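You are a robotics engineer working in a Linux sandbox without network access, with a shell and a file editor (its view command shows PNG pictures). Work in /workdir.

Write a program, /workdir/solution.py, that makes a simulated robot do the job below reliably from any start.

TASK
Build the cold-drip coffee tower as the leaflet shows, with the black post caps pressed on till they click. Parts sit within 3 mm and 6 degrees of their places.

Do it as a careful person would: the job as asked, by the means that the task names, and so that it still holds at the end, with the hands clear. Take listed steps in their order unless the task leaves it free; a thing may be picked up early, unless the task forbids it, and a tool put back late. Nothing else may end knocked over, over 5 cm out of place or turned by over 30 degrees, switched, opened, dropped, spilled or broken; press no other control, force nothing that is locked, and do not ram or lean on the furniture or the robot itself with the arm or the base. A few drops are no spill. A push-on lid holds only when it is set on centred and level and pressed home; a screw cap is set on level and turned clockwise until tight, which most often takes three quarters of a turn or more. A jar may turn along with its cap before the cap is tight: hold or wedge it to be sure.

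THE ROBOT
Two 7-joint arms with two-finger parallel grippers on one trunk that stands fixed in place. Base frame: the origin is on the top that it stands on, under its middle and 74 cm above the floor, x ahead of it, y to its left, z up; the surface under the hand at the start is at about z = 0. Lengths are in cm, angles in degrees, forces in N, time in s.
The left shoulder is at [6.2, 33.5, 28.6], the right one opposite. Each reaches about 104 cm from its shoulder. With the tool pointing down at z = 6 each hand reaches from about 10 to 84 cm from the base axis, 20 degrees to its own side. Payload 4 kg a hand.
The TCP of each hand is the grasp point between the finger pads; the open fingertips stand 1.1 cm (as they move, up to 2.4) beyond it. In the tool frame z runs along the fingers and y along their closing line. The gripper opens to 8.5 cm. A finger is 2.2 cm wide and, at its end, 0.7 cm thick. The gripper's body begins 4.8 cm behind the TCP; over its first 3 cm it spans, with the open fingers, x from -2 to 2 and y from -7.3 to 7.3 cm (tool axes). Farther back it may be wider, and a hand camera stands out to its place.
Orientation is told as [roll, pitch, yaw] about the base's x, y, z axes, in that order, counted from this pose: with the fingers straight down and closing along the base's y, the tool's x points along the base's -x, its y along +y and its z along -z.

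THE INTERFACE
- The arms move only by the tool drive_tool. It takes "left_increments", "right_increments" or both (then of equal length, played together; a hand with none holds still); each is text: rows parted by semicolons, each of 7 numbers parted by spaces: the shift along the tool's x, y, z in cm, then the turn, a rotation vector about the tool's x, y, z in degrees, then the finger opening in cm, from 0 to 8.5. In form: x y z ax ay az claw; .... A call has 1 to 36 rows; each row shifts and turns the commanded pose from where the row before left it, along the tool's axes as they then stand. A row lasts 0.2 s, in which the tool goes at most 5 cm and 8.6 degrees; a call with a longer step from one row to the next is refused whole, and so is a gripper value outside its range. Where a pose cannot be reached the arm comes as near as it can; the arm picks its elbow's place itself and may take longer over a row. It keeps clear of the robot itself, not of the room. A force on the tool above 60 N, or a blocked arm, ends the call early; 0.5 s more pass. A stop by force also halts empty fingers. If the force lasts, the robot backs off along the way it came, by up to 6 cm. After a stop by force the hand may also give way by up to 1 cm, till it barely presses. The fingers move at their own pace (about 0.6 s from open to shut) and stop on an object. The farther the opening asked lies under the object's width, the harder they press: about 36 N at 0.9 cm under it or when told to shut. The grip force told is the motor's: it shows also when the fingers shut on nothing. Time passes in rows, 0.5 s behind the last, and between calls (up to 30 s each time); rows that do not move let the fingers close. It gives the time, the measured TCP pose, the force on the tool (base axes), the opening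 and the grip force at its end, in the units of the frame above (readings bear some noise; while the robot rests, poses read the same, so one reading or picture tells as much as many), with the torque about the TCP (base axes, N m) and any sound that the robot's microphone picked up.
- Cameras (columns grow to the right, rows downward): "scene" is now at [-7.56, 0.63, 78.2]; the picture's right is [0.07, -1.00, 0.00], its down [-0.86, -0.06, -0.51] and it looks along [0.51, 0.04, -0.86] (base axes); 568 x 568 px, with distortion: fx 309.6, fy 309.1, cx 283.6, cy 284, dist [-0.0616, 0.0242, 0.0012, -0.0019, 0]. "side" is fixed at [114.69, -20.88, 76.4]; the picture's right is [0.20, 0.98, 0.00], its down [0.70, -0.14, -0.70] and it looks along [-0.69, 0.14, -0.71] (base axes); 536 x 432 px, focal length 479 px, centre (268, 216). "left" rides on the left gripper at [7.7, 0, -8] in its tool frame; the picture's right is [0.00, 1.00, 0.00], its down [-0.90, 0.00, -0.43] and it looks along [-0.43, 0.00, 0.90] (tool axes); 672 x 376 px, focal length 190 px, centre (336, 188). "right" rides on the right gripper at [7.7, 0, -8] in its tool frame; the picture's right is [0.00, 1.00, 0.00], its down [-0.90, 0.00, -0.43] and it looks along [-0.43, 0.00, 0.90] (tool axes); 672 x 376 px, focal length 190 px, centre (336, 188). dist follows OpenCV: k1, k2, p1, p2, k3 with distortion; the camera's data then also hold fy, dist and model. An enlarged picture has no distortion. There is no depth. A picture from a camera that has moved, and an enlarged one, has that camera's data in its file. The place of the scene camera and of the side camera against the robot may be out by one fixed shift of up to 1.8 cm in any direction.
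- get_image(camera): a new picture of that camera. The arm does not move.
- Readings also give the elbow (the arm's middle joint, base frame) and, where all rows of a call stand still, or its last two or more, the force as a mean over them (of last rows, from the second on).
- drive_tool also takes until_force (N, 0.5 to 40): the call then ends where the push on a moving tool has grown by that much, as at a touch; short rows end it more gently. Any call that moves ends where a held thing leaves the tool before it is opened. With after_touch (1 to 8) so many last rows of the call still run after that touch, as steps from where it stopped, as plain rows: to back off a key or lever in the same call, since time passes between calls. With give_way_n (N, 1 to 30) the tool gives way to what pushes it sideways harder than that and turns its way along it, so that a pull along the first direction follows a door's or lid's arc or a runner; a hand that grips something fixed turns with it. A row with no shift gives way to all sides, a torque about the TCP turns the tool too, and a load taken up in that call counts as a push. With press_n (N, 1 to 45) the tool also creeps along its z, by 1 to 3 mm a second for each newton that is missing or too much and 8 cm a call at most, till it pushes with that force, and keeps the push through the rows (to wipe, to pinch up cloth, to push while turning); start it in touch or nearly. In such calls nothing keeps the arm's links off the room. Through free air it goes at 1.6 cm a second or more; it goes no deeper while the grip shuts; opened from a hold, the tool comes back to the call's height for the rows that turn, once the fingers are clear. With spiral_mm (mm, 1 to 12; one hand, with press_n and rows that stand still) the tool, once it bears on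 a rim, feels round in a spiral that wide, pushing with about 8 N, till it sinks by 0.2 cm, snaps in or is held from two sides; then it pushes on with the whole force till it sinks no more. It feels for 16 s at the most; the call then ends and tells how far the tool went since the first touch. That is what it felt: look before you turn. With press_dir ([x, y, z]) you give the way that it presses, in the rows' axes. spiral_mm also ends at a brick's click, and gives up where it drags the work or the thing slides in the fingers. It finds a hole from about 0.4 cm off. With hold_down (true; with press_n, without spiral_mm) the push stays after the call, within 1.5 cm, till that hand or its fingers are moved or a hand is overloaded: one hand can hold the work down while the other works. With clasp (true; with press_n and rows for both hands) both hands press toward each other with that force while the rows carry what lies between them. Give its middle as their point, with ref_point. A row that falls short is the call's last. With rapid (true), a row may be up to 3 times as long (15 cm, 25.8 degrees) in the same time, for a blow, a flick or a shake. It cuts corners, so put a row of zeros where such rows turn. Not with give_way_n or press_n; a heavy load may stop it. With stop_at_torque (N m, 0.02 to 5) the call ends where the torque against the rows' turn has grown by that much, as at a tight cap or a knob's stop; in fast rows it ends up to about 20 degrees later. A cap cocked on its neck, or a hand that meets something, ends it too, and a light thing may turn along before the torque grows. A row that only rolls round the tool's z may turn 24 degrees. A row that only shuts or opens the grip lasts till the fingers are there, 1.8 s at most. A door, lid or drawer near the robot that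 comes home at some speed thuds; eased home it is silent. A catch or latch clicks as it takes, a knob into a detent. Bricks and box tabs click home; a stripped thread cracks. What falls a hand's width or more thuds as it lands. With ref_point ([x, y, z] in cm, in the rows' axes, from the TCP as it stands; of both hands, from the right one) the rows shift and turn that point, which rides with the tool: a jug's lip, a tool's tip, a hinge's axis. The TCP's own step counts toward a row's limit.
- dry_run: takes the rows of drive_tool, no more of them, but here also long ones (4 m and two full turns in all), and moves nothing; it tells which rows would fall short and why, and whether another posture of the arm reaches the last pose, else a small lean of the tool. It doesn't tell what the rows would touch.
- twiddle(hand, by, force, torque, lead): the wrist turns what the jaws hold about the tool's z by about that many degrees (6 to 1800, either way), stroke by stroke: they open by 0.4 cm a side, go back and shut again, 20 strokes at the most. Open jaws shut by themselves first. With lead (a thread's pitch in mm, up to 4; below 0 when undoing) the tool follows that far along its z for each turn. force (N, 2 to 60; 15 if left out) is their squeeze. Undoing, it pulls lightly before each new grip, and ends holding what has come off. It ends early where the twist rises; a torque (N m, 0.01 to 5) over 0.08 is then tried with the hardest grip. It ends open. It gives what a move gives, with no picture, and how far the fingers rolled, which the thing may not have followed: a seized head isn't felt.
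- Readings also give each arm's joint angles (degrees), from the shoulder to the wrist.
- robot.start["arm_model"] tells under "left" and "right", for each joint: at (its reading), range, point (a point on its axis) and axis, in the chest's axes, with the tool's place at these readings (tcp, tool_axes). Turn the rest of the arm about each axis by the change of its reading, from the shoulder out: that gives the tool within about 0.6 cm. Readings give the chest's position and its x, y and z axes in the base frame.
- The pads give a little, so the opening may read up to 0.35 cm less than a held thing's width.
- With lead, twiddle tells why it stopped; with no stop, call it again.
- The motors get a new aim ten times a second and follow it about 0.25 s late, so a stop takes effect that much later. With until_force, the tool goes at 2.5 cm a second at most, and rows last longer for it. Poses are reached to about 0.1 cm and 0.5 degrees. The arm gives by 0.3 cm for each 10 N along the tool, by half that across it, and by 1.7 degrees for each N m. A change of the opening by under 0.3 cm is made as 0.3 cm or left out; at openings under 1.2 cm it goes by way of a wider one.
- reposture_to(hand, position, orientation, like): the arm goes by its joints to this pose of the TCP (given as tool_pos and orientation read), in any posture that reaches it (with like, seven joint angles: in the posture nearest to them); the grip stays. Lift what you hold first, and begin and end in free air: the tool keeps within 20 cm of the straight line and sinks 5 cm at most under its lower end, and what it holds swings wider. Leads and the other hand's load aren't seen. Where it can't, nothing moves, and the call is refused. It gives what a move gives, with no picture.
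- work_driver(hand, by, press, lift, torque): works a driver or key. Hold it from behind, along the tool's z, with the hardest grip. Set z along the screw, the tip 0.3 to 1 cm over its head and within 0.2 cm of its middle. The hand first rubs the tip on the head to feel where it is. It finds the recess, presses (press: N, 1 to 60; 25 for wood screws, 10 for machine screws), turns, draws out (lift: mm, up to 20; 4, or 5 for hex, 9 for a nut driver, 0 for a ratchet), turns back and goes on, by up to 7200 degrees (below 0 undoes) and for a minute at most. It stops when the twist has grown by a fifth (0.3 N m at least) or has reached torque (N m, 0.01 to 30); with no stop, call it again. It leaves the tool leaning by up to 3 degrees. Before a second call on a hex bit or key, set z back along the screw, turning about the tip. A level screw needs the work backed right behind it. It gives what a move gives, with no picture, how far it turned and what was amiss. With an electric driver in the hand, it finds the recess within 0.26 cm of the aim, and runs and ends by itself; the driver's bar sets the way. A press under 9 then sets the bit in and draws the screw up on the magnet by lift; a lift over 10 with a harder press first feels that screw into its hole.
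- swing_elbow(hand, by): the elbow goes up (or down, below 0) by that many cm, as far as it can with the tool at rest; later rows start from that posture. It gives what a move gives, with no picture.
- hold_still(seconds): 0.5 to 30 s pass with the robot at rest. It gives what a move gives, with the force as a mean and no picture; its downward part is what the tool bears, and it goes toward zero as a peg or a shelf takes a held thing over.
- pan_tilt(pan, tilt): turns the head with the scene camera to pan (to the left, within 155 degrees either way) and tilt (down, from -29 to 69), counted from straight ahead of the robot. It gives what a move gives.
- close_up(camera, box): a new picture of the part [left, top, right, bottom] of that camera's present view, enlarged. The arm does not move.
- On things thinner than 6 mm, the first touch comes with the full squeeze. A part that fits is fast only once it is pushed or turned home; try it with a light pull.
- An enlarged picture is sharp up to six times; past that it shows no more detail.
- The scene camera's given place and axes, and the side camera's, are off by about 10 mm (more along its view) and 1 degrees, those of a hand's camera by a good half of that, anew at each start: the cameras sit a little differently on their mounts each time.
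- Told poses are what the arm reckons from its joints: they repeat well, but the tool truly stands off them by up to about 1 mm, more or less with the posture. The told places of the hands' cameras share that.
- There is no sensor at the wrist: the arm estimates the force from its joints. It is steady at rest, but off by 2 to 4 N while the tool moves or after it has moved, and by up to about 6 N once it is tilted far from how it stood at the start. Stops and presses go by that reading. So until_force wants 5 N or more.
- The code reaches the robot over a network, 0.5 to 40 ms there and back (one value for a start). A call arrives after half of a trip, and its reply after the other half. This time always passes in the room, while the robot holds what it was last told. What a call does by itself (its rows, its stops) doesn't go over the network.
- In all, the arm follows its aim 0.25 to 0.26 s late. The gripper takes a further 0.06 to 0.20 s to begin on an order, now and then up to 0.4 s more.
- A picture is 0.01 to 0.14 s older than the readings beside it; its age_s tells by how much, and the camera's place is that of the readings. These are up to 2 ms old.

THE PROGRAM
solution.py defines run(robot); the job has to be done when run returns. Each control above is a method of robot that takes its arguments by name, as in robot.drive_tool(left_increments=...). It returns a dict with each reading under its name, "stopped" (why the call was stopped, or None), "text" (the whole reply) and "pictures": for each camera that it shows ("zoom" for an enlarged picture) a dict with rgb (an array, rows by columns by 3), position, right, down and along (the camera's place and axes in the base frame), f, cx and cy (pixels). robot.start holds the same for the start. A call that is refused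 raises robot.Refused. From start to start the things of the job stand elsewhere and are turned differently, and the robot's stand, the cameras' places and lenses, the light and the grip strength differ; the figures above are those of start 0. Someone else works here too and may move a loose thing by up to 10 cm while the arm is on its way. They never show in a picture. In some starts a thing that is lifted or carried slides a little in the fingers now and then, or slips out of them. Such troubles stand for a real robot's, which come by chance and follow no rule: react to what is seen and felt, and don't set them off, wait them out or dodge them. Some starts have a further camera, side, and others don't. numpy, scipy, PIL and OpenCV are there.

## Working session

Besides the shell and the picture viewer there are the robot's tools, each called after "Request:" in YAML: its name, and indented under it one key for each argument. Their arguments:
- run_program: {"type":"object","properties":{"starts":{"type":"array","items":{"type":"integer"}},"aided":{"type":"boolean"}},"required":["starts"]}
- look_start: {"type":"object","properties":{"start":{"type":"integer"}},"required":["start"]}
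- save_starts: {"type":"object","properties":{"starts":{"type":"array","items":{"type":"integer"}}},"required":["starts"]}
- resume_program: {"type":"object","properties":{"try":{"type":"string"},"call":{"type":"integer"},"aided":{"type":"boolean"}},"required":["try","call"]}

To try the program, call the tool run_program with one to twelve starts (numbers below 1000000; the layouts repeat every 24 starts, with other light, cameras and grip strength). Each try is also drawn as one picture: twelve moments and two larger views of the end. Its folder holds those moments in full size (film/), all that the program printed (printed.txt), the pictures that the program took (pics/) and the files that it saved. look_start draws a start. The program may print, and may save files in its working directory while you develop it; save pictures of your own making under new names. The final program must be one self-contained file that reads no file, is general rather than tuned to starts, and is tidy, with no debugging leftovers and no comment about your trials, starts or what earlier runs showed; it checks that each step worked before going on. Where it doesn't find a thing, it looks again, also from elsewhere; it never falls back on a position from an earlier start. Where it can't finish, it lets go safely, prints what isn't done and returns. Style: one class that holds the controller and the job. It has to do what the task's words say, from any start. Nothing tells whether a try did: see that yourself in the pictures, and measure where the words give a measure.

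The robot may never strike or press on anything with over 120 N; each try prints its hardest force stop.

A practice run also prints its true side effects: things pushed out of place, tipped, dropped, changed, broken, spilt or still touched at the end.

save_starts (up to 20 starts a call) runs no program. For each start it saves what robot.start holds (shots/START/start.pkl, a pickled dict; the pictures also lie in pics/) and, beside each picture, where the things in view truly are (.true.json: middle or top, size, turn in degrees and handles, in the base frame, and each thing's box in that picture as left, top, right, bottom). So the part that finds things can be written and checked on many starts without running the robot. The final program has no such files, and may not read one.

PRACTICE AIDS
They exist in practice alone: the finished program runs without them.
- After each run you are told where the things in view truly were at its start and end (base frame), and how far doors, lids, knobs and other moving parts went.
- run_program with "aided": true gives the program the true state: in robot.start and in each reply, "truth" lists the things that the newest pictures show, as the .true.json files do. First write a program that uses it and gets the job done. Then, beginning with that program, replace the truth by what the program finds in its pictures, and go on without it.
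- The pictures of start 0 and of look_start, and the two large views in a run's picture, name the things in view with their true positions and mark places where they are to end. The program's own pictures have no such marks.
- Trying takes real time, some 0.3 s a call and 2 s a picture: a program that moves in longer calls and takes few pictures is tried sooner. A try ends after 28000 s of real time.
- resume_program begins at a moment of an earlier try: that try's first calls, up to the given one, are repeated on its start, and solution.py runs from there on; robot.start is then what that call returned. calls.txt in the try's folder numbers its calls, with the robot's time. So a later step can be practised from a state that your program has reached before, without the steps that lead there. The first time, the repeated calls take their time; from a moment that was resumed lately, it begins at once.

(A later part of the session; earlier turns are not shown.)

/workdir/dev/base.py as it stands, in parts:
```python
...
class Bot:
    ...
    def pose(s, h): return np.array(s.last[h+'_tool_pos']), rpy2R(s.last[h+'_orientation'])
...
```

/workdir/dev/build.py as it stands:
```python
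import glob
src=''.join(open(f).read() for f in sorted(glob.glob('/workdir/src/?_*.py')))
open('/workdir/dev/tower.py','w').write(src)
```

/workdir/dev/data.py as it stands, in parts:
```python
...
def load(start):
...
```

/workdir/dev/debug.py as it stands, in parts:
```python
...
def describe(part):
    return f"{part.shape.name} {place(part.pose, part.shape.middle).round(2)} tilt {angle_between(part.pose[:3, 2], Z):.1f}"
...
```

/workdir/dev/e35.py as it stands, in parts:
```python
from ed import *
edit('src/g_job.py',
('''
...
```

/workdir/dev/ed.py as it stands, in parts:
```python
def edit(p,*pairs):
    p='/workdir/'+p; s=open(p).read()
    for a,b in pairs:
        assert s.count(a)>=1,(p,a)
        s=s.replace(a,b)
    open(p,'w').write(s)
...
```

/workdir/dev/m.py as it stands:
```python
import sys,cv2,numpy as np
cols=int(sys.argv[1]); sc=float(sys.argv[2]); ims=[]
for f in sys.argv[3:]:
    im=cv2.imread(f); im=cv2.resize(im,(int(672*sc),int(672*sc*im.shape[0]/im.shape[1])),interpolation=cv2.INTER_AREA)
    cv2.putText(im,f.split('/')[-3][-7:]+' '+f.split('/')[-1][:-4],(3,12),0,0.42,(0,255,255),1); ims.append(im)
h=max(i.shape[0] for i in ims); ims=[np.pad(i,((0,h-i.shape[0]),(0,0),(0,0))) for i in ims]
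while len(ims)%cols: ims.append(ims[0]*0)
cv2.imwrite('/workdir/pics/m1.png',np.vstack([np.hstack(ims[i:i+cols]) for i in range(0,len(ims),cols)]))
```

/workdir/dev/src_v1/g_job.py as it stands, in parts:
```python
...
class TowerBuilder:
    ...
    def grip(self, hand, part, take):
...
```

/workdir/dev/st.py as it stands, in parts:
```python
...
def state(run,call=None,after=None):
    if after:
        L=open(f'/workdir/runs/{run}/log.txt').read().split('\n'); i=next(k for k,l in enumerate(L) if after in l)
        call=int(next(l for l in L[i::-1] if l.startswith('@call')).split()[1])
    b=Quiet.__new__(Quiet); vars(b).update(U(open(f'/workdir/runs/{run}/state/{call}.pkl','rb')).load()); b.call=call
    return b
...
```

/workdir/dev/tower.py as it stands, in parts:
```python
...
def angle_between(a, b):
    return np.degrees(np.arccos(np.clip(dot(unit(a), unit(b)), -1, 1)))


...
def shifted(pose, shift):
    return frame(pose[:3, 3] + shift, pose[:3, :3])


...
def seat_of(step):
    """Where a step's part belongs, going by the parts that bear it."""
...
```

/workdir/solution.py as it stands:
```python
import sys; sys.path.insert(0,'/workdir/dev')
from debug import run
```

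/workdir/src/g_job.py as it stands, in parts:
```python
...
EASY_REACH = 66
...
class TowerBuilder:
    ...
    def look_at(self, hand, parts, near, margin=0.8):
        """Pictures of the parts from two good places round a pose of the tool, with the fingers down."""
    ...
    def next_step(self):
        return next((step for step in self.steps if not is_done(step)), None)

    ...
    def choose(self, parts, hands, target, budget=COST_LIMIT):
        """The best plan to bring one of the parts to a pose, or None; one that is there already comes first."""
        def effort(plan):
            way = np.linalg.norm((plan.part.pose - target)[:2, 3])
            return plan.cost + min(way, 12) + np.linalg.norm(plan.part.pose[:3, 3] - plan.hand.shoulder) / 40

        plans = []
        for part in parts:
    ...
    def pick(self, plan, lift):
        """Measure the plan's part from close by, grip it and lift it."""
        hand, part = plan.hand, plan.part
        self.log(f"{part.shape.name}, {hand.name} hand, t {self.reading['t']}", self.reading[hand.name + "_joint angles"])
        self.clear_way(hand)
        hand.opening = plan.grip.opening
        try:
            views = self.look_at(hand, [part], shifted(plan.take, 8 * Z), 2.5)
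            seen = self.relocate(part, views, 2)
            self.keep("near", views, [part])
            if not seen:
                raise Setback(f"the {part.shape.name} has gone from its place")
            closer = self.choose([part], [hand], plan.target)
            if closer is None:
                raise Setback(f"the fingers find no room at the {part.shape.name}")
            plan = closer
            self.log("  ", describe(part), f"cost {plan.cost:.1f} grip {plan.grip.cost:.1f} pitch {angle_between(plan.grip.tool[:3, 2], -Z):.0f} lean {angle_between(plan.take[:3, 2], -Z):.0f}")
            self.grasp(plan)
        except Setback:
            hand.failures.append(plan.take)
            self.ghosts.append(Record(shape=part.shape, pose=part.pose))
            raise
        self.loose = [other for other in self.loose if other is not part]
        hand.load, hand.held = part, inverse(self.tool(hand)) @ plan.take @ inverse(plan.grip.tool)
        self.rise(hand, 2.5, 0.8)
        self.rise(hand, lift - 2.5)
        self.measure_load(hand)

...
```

```bash
cd /workdir; cat src/f_planning.py; cat dev/strip.py dev/stub.sh dev/ed.py
```

```text
# ------------------------------------------------------------------- planning

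UPPER_ARM, FOREARM, HAND_LENGTH = 42.08, 31.43, 30.95
WRIST = 4
CARRY_HEIGHT = 10
COST_LIMIT = 40
DRAG_LENGTH = 4
LEAST_ROOM, TIGHT_ROOM, FAR = 0.08, 0.25, 4
PAD_LENGTH, PAD_GIVE = 3.8, 0.1
SPINS = np.array([frame(rotation=turn(Z * spin)) for spin in range(0, 360, 15)])
WANTED_ROOM = np.array([0.7, 1.0, 2.0, 2.0, 3.0, 3.0])


def posture(shoulder, tools):
    """The arm at poses of the tool, elbow up: its margin to the joints' limits and its wrist's roll."""
    x, y, fingers, position = np.moveaxis(tools[..., :3, :], -1, 0)
    wrist = position - HAND_LENGTH * fingers - shoulder
    stretch, side = np.linalg.norm(wrist, axis=-1), unit(np.cross(Z, wrist))
    along = ((UPPER_ARM ** 2 + stretch ** 2 - FOREARM ** 2) / (2 * stretch))[..., None]
    elbow = along * unit(wrist) + np.sqrt((UPPER_ARM ** 2 - along ** 2).clip(0)) * np.cross(unit(wrist), side)
    bend, hinge = angle_between(wrist - elbow, fingers), unit(np.cross(wrist - elbow, fingers))
    roll = np.degrees(np.arctan2(-dot(hinge, x), -dot(hinge, y)))
    from_other_arm = np.hypot(wrist[..., 0] - 4, wrist[..., 1] + 2 * shoulder[1])
    return np.min([115 - bend, bend - 12, 125 - angle_between(hinge, side), 168 - abs(roll), 4 * (72.5 - stretch),
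                   4 * (stretch - 26), 2 * (wrist[..., 0] + 12), 4 * (from_other_arm - 25)], 0), roll


def strain(shoulder, tools):
    """A cost that grows toward the arm's limits."""
    margin, roll = posture(shoulder, tools)
    return np.where(margin < 0, np.inf, ((20 - margin).clip(0) / 12) ** 2 + 0.3 * (roll / 120) ** 2)


def gaps_to_hand(points, opening):
    """How far each of the hand's boxes stays from points in the tool's frame, up to FAR."""
    boxes = hand_boxes(opening)
    points = np.c_[points[:, 0], np.abs(points[:, 1]), points[:, 2]]
    points = points[np.all((points > boxes.min((0, 1)) - FAR) & (points < boxes.max((0, 1)) + FAR), 1)]
    gaps = [np.maximum(low - points, points - high).clip(0) for low, high in boxes]
    gaps[WRIST][:, :2] = (np.hypot(*points[:, :2].T) - boxes[WRIST, 1, 0]).clip(0)[:, None] * (1, 0)
    return np.sqrt([np.einsum("nd,nd->n", gap, gap).min(initial=FAR ** 2) for gap in gaps])


def gaps_to_floor(tool, opening, floor):
    up = tool[2, :3] * (1, -np.sign(tool[2, 1]), 1)
    return tool[2, 3] + (hand_boxes(opening) * up).min(1).sum(1) - floor


def clearance(tool, opening, obstacles, floor, load=None):
    """How far the hand and its load stay from the obstacles and the floor."""
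    local = place(inverse(tool), obstacles)
    gaps = [*gaps_to_hand(local, opening), *gaps_to_floor(tool, opening, floor)]
    if load is not None:
        near = local[np.all((local > load.min(0) - FAR) & (local < load.max(0) + FAR), 1)]
        gaps += [cKDTree(load).query(near)[0].min(initial=FAR), place(tool, load)[:, 2].min() - floor]
    return min(gaps)


def crowding(tool, grip, obstacles, floor):
    """A cost that grows as the hand, open or shut, comes near things."""
    gaps = np.minimum(*(gaps_to_floor(tool, opening, floor) for opening in (grip.width, grip.opening)))
    if gaps.min() < LEAST_ROOM:
        return np.inf
    local = place(inverse(tool), obstacles)
    near = np.minimum(gaps_to_hand(local, grip.opening), gaps_to_hand(local, grip.width - PAD_GIVE))
    pinch = 10 * max(TIGHT_ROOM / near.min() - 1, 0) if near.all() else np.inf
    return pinch + 2 * ((1 - np.minimum(gaps, near) / WANTED_ROOM).clip(0) ** 2).sum()


def grips(shape):
    """Ways to hold a part, the best first, each with the tool's pose in the part's frame.

    At each handle the fingers may be pitched off the part's axis, bite less deep, stand aside, or open less wide.
    """
    pitches, flips, per_degree = (span(15, 5), (0, 180), 0.4) if shape.folds else (span(180, 15)[1:], (0,), 0.08)
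    for rank, handle in enumerate([] if shape.grips else shape.handles):
        across = turn(Z * (bearing(handle.point) - 90)) @ FINGERS_DOWN
        bites = np.arange(handle.bite, 0.1, -0.25)[:3]
        for pitch, flip, bite, aside, room in grid(pitches, flips, bites, (0, 0.6, -0.6), (handle.room, 0.35)):
            rotation, opening = across @ turn(Y * pitch) @ turn(Z * flip), min(handle.width + 2 * room, 8.5)
            tool = frame(handle.point + rotation @ (aside, 0, bite - tip_reach(handle.width)), rotation)
            skin = place(inverse(tool), shape.skin)
            fits = shape.folds or all(gaps_to_hand(skin, width).all() for width in (handle.width + 0.3, opening))
            if fits and (not aside or abs(pitch) > 15 and len(shape.handles) < 3):
                cost = (min(2 * rank, 1 + rank) + per_degree * abs(pitch) + 2 * abs(aside)
                        + 5 * (1 - bite / handle.bite) + 3 * (room < handle.room))
                shape.grips.append(Record(tool=tool, cost=cost, width=handle.width, opening=opening, bite=bite))
    return sorted(shape.grips, key=lambda grip: grip.cost)


def fills_grip(shape, held, width):
    """Whether a part at this pose in the tool's frame would keep the pads that far apart."""
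    x, y, z = place(held, shape.skin).T
    between = y[(np.abs(x) < PAD_HALF_WIDTH) & (z < tip_reach(width)) & (z > tip_reach(width) - PAD_LENGTH)]
    return between.size > 0 and (shape.folds > 0 or abs(np.ptp(between) - width) < 0.6)


def spins(shape, pose):
    """The poses that look alike for a part; the first has its x axis along its slope."""
    if shape.folds:
        return pose @ SPINS[::len(SPINS) // shape.folds]
    return pose @ frame(rotation=turn(Z * bearing(pose[2, :2]))) @ SPINS


def wariness(tool, failures):
    """A cost for coming back to poses at which the hand has failed."""
    gaps = [inverse(failure) @ tool for failure in failures]
    return sum(6 * np.exp(-gap[:3, 3] @ gap[:3, 3] / 9 - 3 * (3 - np.trace(gap[:3, :3]))) for gap in gaps)


def best_hold(hand, shape, pose, grip, obstacles, budget=COST_LIMIT):
    """The cheapest pose of the tool that has this grip on a part at a pose: its cost and the pose, or None."""
    floor = min(place(pose, shape.skin)[:, 2].min(), TRAY_TOP)
    tools, best = spins(shape, pose) @ grip.tool, None
    costs = (angle_between(tools[:, :3, 2], -Z) / 35) ** 2
    costs += strain(hand.shoulder, tools) + strain(hand.shoulder, frame(5 * Z) @ tools)
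    for k in np.argsort(costs):
        if costs[k] < budget:
            cost = costs[k] + crowding(tools[k], grip, obstacles, floor) + wariness(tools[k], hand.failures)
            if cost < budget:
                budget, best = cost, tools[k]
    return budget, best


def takes(hand, part, obstacles):
    """The ways in which a hand can take a part where it is, in the order of their grips."""
    for grip in grips(part.shape):
        cost, tool = best_hold(hand, part.shape, part.pose, grip, obstacles)
        if tool is not None:
            yield Record(hand=hand, part=part, grip=grip, take=tool, cost=grip.cost + cost)


def plan_transfer(ways, target, obstacles, budget=COST_LIMIT):
    """The best of the ways to take a part that also lets it be left at a pose, or None."""
    plan = None
    for way in ways:
        if way.grip.cost >= budget:
            break
        if way.cost < budget:
            cost, put = best_hold(way.hand, way.part.shape, target, way.grip, obstacles, budget - way.cost)
            if put is not None:
                budget = way.cost + cost
                plan = Record(**{**vars(way), "cost": budget}, target=target)
    return plan


def plan_drag(hand, part, obstacles, spots, radii):
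    """Where the shut fingertips can bear on a part's top, and a way from there toward the open; or None."""
    skin, middle = place(part.pose, part.shape.skin), place(part.pose, part.shape.middle)
    top = skin[np.argmax(skin[:, 2] - 0.05 * np.linalg.norm(skin - middle, axis=1))]
    others, nearest = cKDTree(obstacles), cKDTree(spots)
    tools = np.array([frame(top, turn(heading(toward) * lean) @ turn(Z * spin) @ FINGERS_DOWN)
                      for lean, toward, spin in grid((0, 25, 50, 70), range(0, 360, 45), range(0, 360, 30))
                      if lean or not toward]) @ frame(-tip_reach(0) * Z)
    costs = strain(hand.shoulder, tools) + (angle_between(tools[:, :3, 2], -Z) / 35) ** 2
    costs += [wariness(tool, hand.failures) for tool in tools]
    best = Record(hand=hand, cost=COST_LIMIT, tool=None)
    for way in DRAG_LENGTH * unit(arc(1, 0, gap=0.5)[:, :3]):
        rooms = [others.query(skin + share * way)[0].min() for share in (0, 0.3, 0.6, 1)]
        hemmed = 3 * (4 - min(rooms[-1], 4)) + 2 * (3 - min(radii[nearest.query(middle + way)[1]], 3))
        for k in np.argsort(costs) if min(rooms) > rooms[0] - 0.1 else ():
            tool = shifted(tools[k], 0.4 * unit(way))
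            if costs[k] + hemmed >= best.cost:
                break
            path = [tool @ frame(-3 * Z), *(shifted(tool, share * way) for share in (0, 0.5, 1))]
            if all(clearance(pose, 0, obstacles, 0) > 0.15 for pose in path):
                best.cost, best.tool, best.way = costs[k] + hemmed, tool, way
    return None if best.tool is None else best


def backed_off(tool, part, grip):
    """The tool drawn back along its fingers till they are clear of the part between them."""
    skin = place(inverse(tool) @ part.pose, part.shape.skin)
    nearest = skin[np.abs(skin[:, 0]) < 4, 2].min(initial=0)
    return tool @ frame(Z * (nearest - tip_reach(grip.width) - 1.5))


def aligned(shape, pose, like):
    """The pose of a part that looks like the given one and is turned most like another."""
    twist = bearing((inverse(pose) @ like)[:3, 0])
    return pose @ frame(rotation=turn(Z * (120 * round(twist / 120) if shape.folds else twist)))


def sweep(shoulder, start, goal, long_way):
    """Tool poses on an arc round the shoulder, turning the short or the long way round."""
    ends = []
    for tool in (start, goal):
        tilt, out = turn_onto(-Z, tool[:3, 2]), tool[:3, 3] - shoulder
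        ends.append(np.r_[bearing(out), np.hypot(*out[:2]), out[2], turn_of(tilt),
                          bearing(-tilt.T @ tool[:3, 0])])
    way = ends[1] - ends[0]
    way[6] = wrap(way[6]) - long_way * np.copysign(360, wrap(way[6]))
    count = 2 * int(max(np.linalg.norm(goal[:3, 3] - start[:3, 3]) / 3.3, np.abs(way[3:]).max() / 14)) + 2
    return [frame(shoulder + heading(at[0]) * at[1] + at[2] * Z, turn(at[3:6]) @ turn(Z * at[6]) @ FINGERS_DOWN)
            for at in ends[0] + np.linspace(0, 1, count + 1)[:, None] * way]


def plan_route(shoulder, start, goal, opening, obstacles, load):
    """Tool poses that lead up, across and down to the goal, or None."""
    def room(tool):
        return clearance(tool, opening, obstacles, floor, load)

    def lifted(tool, level):
        for rise in np.arange(max(level - tool[2, 3], 0), 0, -1.0):
            if posture(shoulder, shifted(tool, rise * Z))[0] > 2:
                return shifted(tool, rise * Z)
        return tool

    floor = CARRY_HEIGHT - 3 if np.linalg.norm((goal - start)[:2, 3]) > 20 else TRAY_TOP
    ends = [(end, room(end)) for end in (start, goal)]
    best, best_room, climbing_room = None, 0.5, FAR
    for level in (0, *np.arange(min(start[2, 3], goal[2, 3]) + 3, 56, 3)):
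        for end, own_room in ends:
            rooms = [room(shifted(end, rise * Z)) for rise in np.subtract(level - end[2, 3], (0, 1.5)) if rise > 0]
            climbing_room = min([climbing_room, *(gap for gap in rooms if gap < own_room - 0.3)])
        for long_way in (0, 1):
            poses = [lifted(tool, level) for tool in sweep(shoulder, start, goal, long_way)]
            margins, rolls = posture(shoulder, np.array(poses))
            if margins[2:].min() >= 0 and np.abs(np.diff(rolls)).max() < 40:
                least = min(climbing_room, *map(room, poses))
                if least > best_room + 0.2:
                    best, best_room = poses[::2] + [goal], least
                break
        if best_room > min(2.5, climbing_room - 0.2):
            break
    return best


import glob,re,sys
src=''.join(open(f).read() for f in sorted(glob.glob('/workdir/src/?_*.py')))
out=[l for l in src.split('\n') if not re.match(r'\s*self\.(log\w*|keep|checkpoint)\(',l) and not l.endswith('# dbg')]
open(sys.argv[1] if len(sys.argv)>1 else '/workdir/solution.py','w').write('\n'.join(out))
print(len(out),'lines')
printf "import sys; sys.path.insert(0,'/workdir/dev')\nfrom debug import run\n" > /workdir/solution.py
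def edit(p,*pairs):
    p='/workdir/'+p; s=open(p).read()
    for a,b in pairs:
        assert s.count(a)>=1,(p,a)
        s=s.replace(a,b)
    open(p,'w').write(s)
def between(p,start,end,new):
    p='/workdir/'+p; s=open(p).read()
    i=s.index(start); j=s.index(end,i+1) if end else len(s)
    open(p,'w').write(s[:i]+new+s[j:])
```

```bash
cd /workdir; cat dev/st.py; cat dev/debug.py | head -150; grep -n "SETBACK\|hand, t" runs/036_start119/log.txt | head -30; ls runs/036_start119/state
```

```text
from sv import *
def state(run,call=None,after=None):
    if after:
        L=open(f'/workdir/runs/{run}/log.txt').read().split('\n'); i=next(k for k,l in enumerate(L) if after in l)
        call=int(next(l for l in L[i::-1] if l.startswith('@call')).split()[1])
    b=Quiet.__new__(Quiet); vars(b).update(U(open(f'/workdir/runs/{run}/state/{call}.pkl','rb')).load()); b.call=call
    return b
def top_view(b,extra=(),size=900):
    im=np.full((size,size,3),255,'u1'); P=lambda p:(int(size/2-p[1]*7.5),int(size-60-p[0]*9*7.5/9))
    for s,r in zip(*b.spots):
        if r>=1: cv2.circle(im,P(s),2,(190,240,190) if r<2 else (0,200,0),-1)
    o=b.obstacles()
    for p in o[np.argsort(o[:,2])]: cv2.circle(im,P(p),1,(int(min(p[2]*9,255)),0,int(max(200-p[2]*9,0))),-1)
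    for pts,col in extra:
        for p in pts: cv2.circle(im,P(p),1,col,-1)
    return im[200:]
def near_views(run,b,hand,t0,n=2,dist=20):
    """the first n single pictures after robot time t0"""
    calls=[l.split() for l in open(f'/workdir/runs/{run}/calls.txt')]; out=[]
    k=0
    fs=sorted(glob.glob(f'/workdir/runs/{run}/pics/*_zoom.json'),key=lambda f:int(os.path.basename(f).split('_')[0]))
    times=[float(c[1]) for c in calls if c[-1]=='close_up']
    for f,t in zip(fs,times):
        if t>t0 and len(out)<n:
            v=view_of(b,hand,('one',[f],json.load(open(f))),dist); out.append(v)
    return out
import build, pickle, traceback, time, os, json
import tower
from tower import *
from vt import draw
np.set_printoptions(suppress=True,linewidth=170)
def describe(part):
    return f"{part.shape.name} {place(part.pose, part.shape.middle).round(2)} tilt {angle_between(part.pose[:3, 2], Z):.1f}"
tower.describe=describe
SHAPES={v.name:v for v in vars(tower).values() if isinstance(v,Record) and hasattr(v,'skin')}
class P(pickle.Pickler):
    def persistent_id(self,o): return o.name if isinstance(o,Record) and hasattr(o,'skin') else None
class U(pickle.Unpickler):
    def persistent_load(self,k): return SHAPES[k]
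class Counting:
    def __init__(s,r): s.r=r; s.calls=0; s.start=r.start; s.Refused=r.Refused; s.truth=[]; s.base=None; s.note(r.start)
    def note(s,r):
        if r.get('truth'):
            t=r['truth']; s.truth=t['things'] if isinstance(t,dict) else t
            s.base=next((x for x in s.truth if 'tower base' in x['name']),s.base)
    def __getattr__(s,k):
        f=getattr(s.r,k)
        def g(**kw):
            s.calls+=1; r=f(**kw); s.note(r); return r
        return g
class Debug(TowerBuilder):
    n=0
    def log(self,*w):
        with open('log.txt','a') as f: print(*w,file=f)
    def log_stock(self,c):
        self.cands=c; T=[]
        if hasattr(self.robot,'r'):
            T=self.robot.get_image(camera='scene').get('truth') or []
            T=T['things'] if isinstance(T,dict) else T
            pickle.dump(T,open(f'truth{self.robot.calls}.pkl','wb'))
        self.log('stock',len(self.loose),'of',sum(not s.part for s in self.steps),'spots',[int((self.spots[1]>r).sum()/16) for r in (3,5,7)])
        for p in self.loose:
            m=place(p.pose,p.shape.middle); ts=[t for t in T if t['name'].endswith(p.shape.name)]
            t=min(ts,key=lambda t:np.linalg.norm(t['centre']-m),default=None)
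            bad=t is not None and np.linalg.norm(t['centre']-m)>(2.2 if p.shape.folds else .6) and p.shape is not CAP
            fresh=self.first_stock and not any(q.shape is p.shape and np.abs(q.pose-p.pose)[:3,2:].max()<.4 for q in self.first_stock)
            if bad or fresh or p.merit<SURE or not is_upright(p.pose):
                rival=max([q.merit for q in c if q.shape is p.shape and not any(same_thing(q,o) for o in self.loose+self.built())],default=0)
                self.log('   S','BAD' if bad else '',describe(p),f'score {p.score:.2f} merit {p.merit:.2f} rival {rival:.2f}',*([[(t['centre'],t['tilt']) for t in ts]] if bad else []))
        for name in Counter(s.shape.name for s in self.steps if not s.part)-Counter(p.shape.name for p in self.loose):
            self.log('   S MISSING',name,[(t['centre'],t['tilt']) for t in T if t['name'].endswith(name)])
    # practice drops
    def pick(self,plan,lift):
        self.arm=None
        cfg=json.load(open('/workdir/dev/drops.json')) if os.path.exists('/workdir/dev/drops.json') else {}
        name=plan.part.shape.name
        if self.dropped[name]<cfg.get('most',1) and self.rng.random()<cfg.get(name,0): self.arm=[plan.hand,int(self.rng.integers(3,cfg.get('rows',32)))]
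        super().pick(plan,lift)
    def drive(self,hand,rows,**o):
        a=getattr(self,'arm',None)
        if a and hand is a[0] and hand.load is not None and not o and hand.opening==0:
            if a[1]>=len(rows): a[1]-=len(rows)
            else:
                self.arm=None; k=min(a[1],31); rows=list(rows[:k+4])+[np.zeros(6)]*4; w=min(self.width(hand)+1.2,8.5)
                text='; '.join(' '.join(f'{v:.4f}' for v in (*r,0 if i<k else w)) for i,r in enumerate(rows[:36]))
                self.robot.drive_tool(**{hand.name+'_increments':text})
                self.reading=self.robot.drive_tool(**{hand.name+'_increments':'; '.join(['0 0 0 0 0 0 0']*3)})
                self.reading['stopped']='practice drop'; self.dropped[hand.load.shape.name]+=1
                self.log('DROP',hand.load.shape.name,self.tool(hand)[:3,3].round(0),'width',self.width(hand))
                return False
        return super().drive(hand,rows,**o)
    def log_reply(self,options):
        r=self.reading
        if 'spiral_mm' in options: self.log('   SPIRAL',[l[:260] for l in r['text'].split('\n') if 'spiral' in l or 'felt' in l or 'touch' in l])
        if os.path.exists('/workdir/dev/watch.txt'):
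            name,stop=open('/workdir/dev/watch.txt').read().strip().split(',')
            q=self.robot.r.get_image(camera='scene')
            self.log('WATCH',self.robot.calls,r['right_tool_pos'],r['right_orientation'],[(t['centre'],t['tilt']) for t in q['truth'] if t['name']==name and t['tilt']>0])
            if self.robot.calls>int(stop): raise KeyError('stop')
        if r['stopped'] and 'as much as was asked' not in r['stopped']: self.log('stopped:',r['stopped'])
        for l in r['text'].split('\n'):
            if any(w in l for w in ('sound','click','thud','heard')): self.log('   SOUND',l[:200],[k for k in r if 'sound' in k or 'hear' in k])
    def log_held(self,hand,best,score,view):
        if best is None: self.log('   held NOT SEEN'); best=self.tool(hand)@hand.held
        new=inverse(self.tool(hand))@best
        self.log(f"   held {score:.2f} w {self.width(hand)} foot",(new-hand.held)[:3,3].round(2),"turn",turn_of((new@inverse(hand.held))[:3,:3]).round(1))
        self.keep("held",[view],[Record(shape=hand.load.shape,pose=best)])
    def log_truth(self,hand,part):
        m=place(part.pose,part.shape.middle); r=self.robot
        if r.truth and r.base:
            t=min(r.truth,key=lambda x:np.linalg.norm(np.array(x['centre'])-m))
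            self.log('   TRUE',t['name'],'|',hand.name,(np.array(t['centre'])-r.base['centre'])[:2].round(2),t['centre'][2],t['tilt'],'own',(m-hand.centre)[:2].round(2))
    def take_stock(self,*a):
        import fcntl
        with open(f'/tmp/stock{os.getpid()%2}.lock','w') as f:
            fcntl.flock(f,fcntl.LOCK_EX); super().take_stock(*a)
    def keep(self,tag,views,parts):
        os.makedirs('dbg',exist_ok=True)
        for v in views:
            self.n+=1; cv2.imwrite(f'dbg/{self.n:03d}_{tag}_{parts[0].shape.name.replace(" ","")}.jpg',draw(v,[(p.shape,p.pose) for p in parts])[...,::-1])
    def checkpoint(self,troubled):
        os.makedirs('state',exist_ok=True)
        self.log(f'@call {self.robot.calls} troubled {troubled} real {time.time()-self.t0:.0f}')
        with open(f'state/{self.robot.calls}.pkl','wb') as f: P(f).dump({k:v for k,v in vars(self).items() if k not in('robot','cands','tours','first_tours')})
        if self.first_tours and not os.path.exists('state/first.pk'): pickle.dump(self.first_tours,open('state/first.pk','wb'))
def run(robot):
    t=time.time(); robot=Counting(robot)
    if robot.start['t']>0:
        path=open('/workdir/dev/resume.txt').read().strip()
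        b=Debug.__new__(Debug); vars(b).update(U(open(path,'rb')).load()); b.robot=robot; F=pickle.load(open(os.path.dirname(path)+'/first.pk','rb')); b.first_tours=F if isinstance(F[0],list) else [F[:4],F[4:]]; robot.calls=int(os.path.basename(path)[:-4])
    else: b=Debug(robot); b.dropped=Counter(); b.rng=np.random.default_rng(int(robot.start['pictures']['scene']['rgb'].sum()))
    b.t0=t
    try: b.build()
    except Exception: print(traceback.format_exc()[-900:])
    print('built',sum(bool(s.part) for s in b.steps),'real %.0f s'%(time.time()-t))
5:SETBACK the post cap is not to be seen between the pads 652.7
17:post cap, right hand, t 710.3 [-10.0, 11.0, 8.3, 80.8, -1.8, 88.3, 1.9]
30:post cap, right hand, t 775.5 [43.7, 41.7, -2.1, 64.8, 1.4, 73.5, -16.0]
51:brass dripper, left hand, t 820.1 [-6.9, 10.9, 11.4, 80.8, -1.8, 88.2, 2.1]
66:water funnel, left hand, t 865.9 [59.5, 39.8, 19.2, 47.5, -11.9, 94.2, -118.8]
71:SETBACK the water funnel has been moved 876.6
80:water funnel, right hand, t 936.0 [29.9, 7.2, -5.0, 92.4, 0.6, 80.3, -0.1]
81:SETBACK the right hand finds no place to look from 936.0
91:water funnel, right hand, t 1000.7 [34.1, 6.9, -0.1, 92.6, -0.1, 80.4, 0.7]
93:SETBACK the water funnel has gone from its place 1007.0
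103:water funnel, right hand, t 1080.6 [45.6, 6.8, 12.8, 92.9, -1.6, 80.6, 2.1]
105:SETBACK the water funnel has gone from its place 1087.7
115:water funnel, left hand, t 1156.5 [14.9, 12.3, 40.5, 81.6, -7.9, 88.8, 8.8]
132:funnel lid, left hand, t 1206.0 [56.4, 39.2, 14.8, 34.6, -9.5, 106.7, -108.0]
493.pkl
500.pkl
576.pkl
634.pkl
662.pkl
669.pkl
736.pkl
801.pkl
805.pkl
870.pkl
874.pkl
939.pkl
969.pkl
first.pk
```

```bash
cd /workdir; cp -r src dev/src_v6; cat > dev/e36.py <<'EOF'
from ed import *
edit('src/g_job.py',
('''            way = np.linalg.norm((plan.part.pose - target)[:2, 3])
            return plan.cost + min(way, 12) + np.linalg.norm(plan.part.pose[:3, 3] - plan.hand.shoulder) / 40
''','''            way = np.linalg.norm((plan.part.pose - target)[:2, 3])
            stretch = np.linalg.norm((plan.part.pose[:3, 3] - plan.hand.shoulder)[:2])
            return plan.cost + min(way, 12) + stretch / 40 + 3 * max(stretch - EASY_REACH, 0)
'''),
('''        hand.opening = plan.grip.opening
        try:
            views = self.look_at(hand, [part], shifted(plan.take, 8 * Z), 2.5)
''','''        hand.opening, views = plan.grip.opening, []
        try:
            views = self.look_at(hand, [part], shifted(plan.take, 8 * Z), 2.5)
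'''),
('''            hand.failures.append(plan.take)
            self.ghosts.append(Record(shape=part.shape, pose=part.pose))
            raise
''','''            hand.failures.append(plan.take)
            if views:
                self.ghosts.append(Record(shape=part.shape, pose=part.pose))
            raise
'''))
EOF
cd dev; python3 e36.py; cat > g34.py <<'EOF'
from st import *
b=state('036_start119',801)
step=b.next_step(); parts=[p for p in b.loose if p.shape is step.shape]
print([describe(p) for p in parts])
for h in b.hands:
    p=b.choose(parts,[h],seat_of(step)); print(h.name, p and (round(p.cost,1), angle_between(p.take[:3,2],-Z).round()))
p=b.choose(parts,b.hands,seat_of(step)); print(p.hand.name)
EOF
python3 g34.py; sed -n 66,82p ../runs/036_start119/log.txt
```

```text
['water funnel [ 70.99 -13.34   4.43] tilt 64.7']
left (np.float64(6.5), np.float64(46.0))
right (np.float64(4.2), np.float64(52.0))
right
water funnel, left hand, t 865.9 [59.5, 39.8, 19.2, 47.5, -11.9, 94.2, -118.8]
   relocate 0.74 tint 0.98 [-0.04 -0.02  0.08]
   water funnel [19.97 33.87  4.43] tilt 0.1 cost 4.2 grip 2.4 pitch 30 lean 30
      settle [-0.02 -0.02 -0.02] [ 0.4 -0.1 -0.1]
   confirm 0.08 [ 0.03 -0.02  0.02]
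SETBACK the water funnel has been moved 876.6
@call 669 troubled True real 420
base [44.04 -6.79 -0.02] 0.28 old 0.33
stock 2 of 2 spots [97, 31, 9]
   S  water funnel [17.97 39.11  2.95] tilt 90.3 score 0.51 merit 0.43 rival 0.21
   relocate 0.79 tint 0.78 [0.06 0.02 0.01]
   check brass dripper [-0.07  0.01  0.01] tilt 0.1
   TRUE brass dripper | right [-0.2  0. ] 23.3 0 own [-0.09  0.07]
@call 736 troubled False real 535
water funnel, right hand, t 936.0 [29.9, 7.2, -5.0, 92.4, 0.6, 80.3, -0.1]
SETBACK the right hand finds no place to look from 936.0
@call 736 troubled True real 537
```

```bash
cd /workdir/dev; sed -i 's/,801)/,736)/' g34.py; python3 g34.py; ls ../runs/036_start119/dbg | grep -i "waterfunnel" | head; sed -n 655,672p ../runs/036_start119/calls.txt | cut -c1-150; ls ../runs/036_start119; cat ../runs/036_start119/printed.txt
```

```text
['water funnel [17.97 39.11  2.95] tilt 90.3']
left (np.float64(11.4), np.float64(47.0))
right (np.float64(14.6), np.float64(61.0))
left
189_near_waterfunnel.jpg
190_near_waterfunnel.jpg
191_confirm_waterfunnel.jpg
196_near_waterfunnel.jpg
197_near_waterfunnel.jpg
200_near_waterfunnel.jpg
201_near_waterfunnel.jpg
204_near_waterfunnel.jpg
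205_confirm_waterfunnel.jpg
206_confirm_waterfunnel.jpg
655 855.4 s drive_tool
656 859.1 s drive_tool
657 860.4 s drive_tool
658 861.9 s drive_tool
659 864.3 s drive_tool
660 864.3 s close_up
661 865.9 s drive_tool
662 865.9 s close_up
663 872.0 s drive_tool
664 872.0 s close_up
665 873.7 s drive_tool
666 873.7 s close_up
667 875.7 s drive_tool
668 876.6 s drive_tool
669 876.6 s close_up
670 878.1 s drive_tool
671 880.8 s drive_tool
672 882.4 s drive_tool
calls.txt
dbg
film
film.png
log.txt
pics
printed.txt
solution.py
state
truth576.pkl
truth732.pkl
truth797.pkl
truth866.pkl
truth935.pkl
Setback at the post cap: the post cap is not to be seen between the pads
Setback at the water funnel: the water funnel has been moved
Setback at the water funnel: the right hand finds no place to look from
Setback at the water funnel: the water funnel has gone from its place
Setback at the water funnel: the water funnel has gone from its place
The tower is built.
built 17 real 1125 s
```

```bash
cd /workdir; python3 dev/m.py 3 0.7 runs/036_start119/dbg/189* runs/036_start119/dbg/190* runs/036_start119/dbg/191*
```

```text
(no output)
```

View /workdir/pics/m1.png

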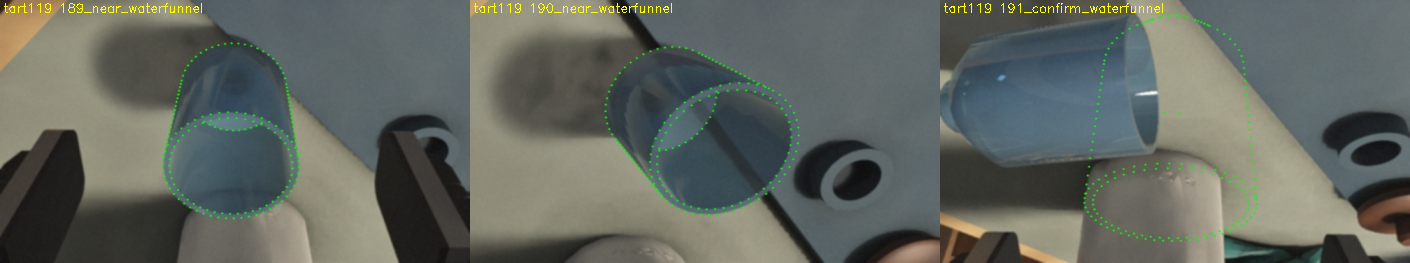

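```bash
cd /workdir; ls runs/036_start119/film; python3 - <<'EOF'
import pickle
T=pickle.load(open('/workdir/runs/036_start119/truth576.pkl','rb'))
for t in T: print(t['name'],t['centre'],t.get('size'),t['tilt'])
T=pickle.load(open('/workdir/runs/036_start119/truth732.pkl','rb'))
print()
for t in T:
    if t['centre'][1]>15: print(t['name'],t['centre'],t.get('size'),t['tilt'])
EOF
```

```text
00_0s.png
01_45s.png
02_77s.png
03_144s.png
04_205s.png
05_292s.png
06_365s.png
07_502s.png
08_693s.png
09_931s.png
10_1074s.png
11_1254s.png
coffee tower base [44.1, -6.7, 1.3] [18.0, 18.0, 2.6] 0
walnut post [43.6, -0.1, 7.5] [2.0, 2.0, 12.9] 0
brass post [50.0, -9.6, 18.7] [2.0, 2.0, 11.9] 0
walnut post [50.0, -9.6, 7.5] [2.0, 2.0, 12.9] 0
brass post [38.6, -10.4, 18.7] [2.0, 2.0, 11.9] 0
walnut post [38.6, -10.4, 7.5] [2.0, 2.0, 12.9] 0
brass post [43.6, -0.1, 18.7] [2.0, 2.0, 11.9] 0
walnut shelf [42.7, -7.6, 12.2] [13.9, 12.7, 1.0] 0
maple shelf [45.6, -7.5, 23.2] [13.9, 12.7, 1.0] 0
coffee carafe [44.0, -6.7, 6.2] [6.7, 6.7, 7.9] 0
brewing cup [44.1, -6.8, 14.9] [5.5, 5.5, 7.6] 0
steel filter [44.1, -6.8, 16.7] [4.6, 4.6, 7.2] 0
brass dripper [28.7, 28.3, 2.6] [4.0, 4.0, 3.9] 57
water funnel [20.0, 34.0, 4.4] [5.9, 5.9, 8.7] 0
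funnel lid [9.3, 16.5, 2.8] [6.0, 6.0, 3.1] 0
post cap [27.0, 10.0, 2.1] [1.8, 1.8, 2.1] 90

water funnel [18.1, 39.3, 3.0] [5.9, 5.9, 8.7] 90
funnel lid [9.3, 16.5, 2.8] [6.0, 6.0, 3.1] 0
```

View /workdir/runs/036_start119/film.png

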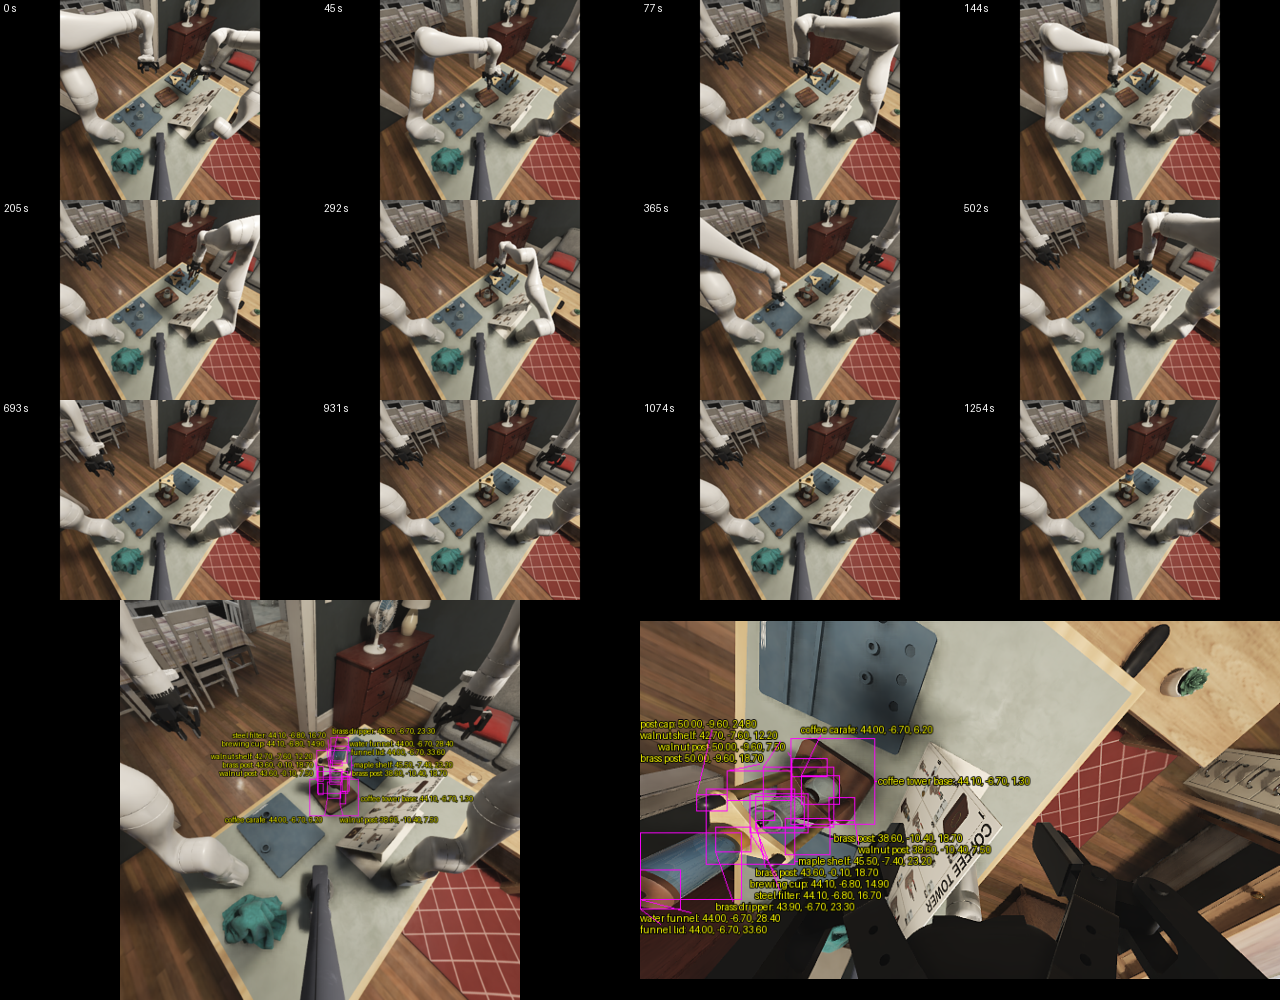

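```bash
cd /workdir; sh dev/stub.sh; ls dev/drops.json dev/watch.txt 2>&1; cd dev && python3 -c "import debug" && echo ok
```

```text
ls: cannot access 'dev/drops.json': No such file or directory
ls: cannot access 'dev/watch.txt': No such file or directory
ok
```

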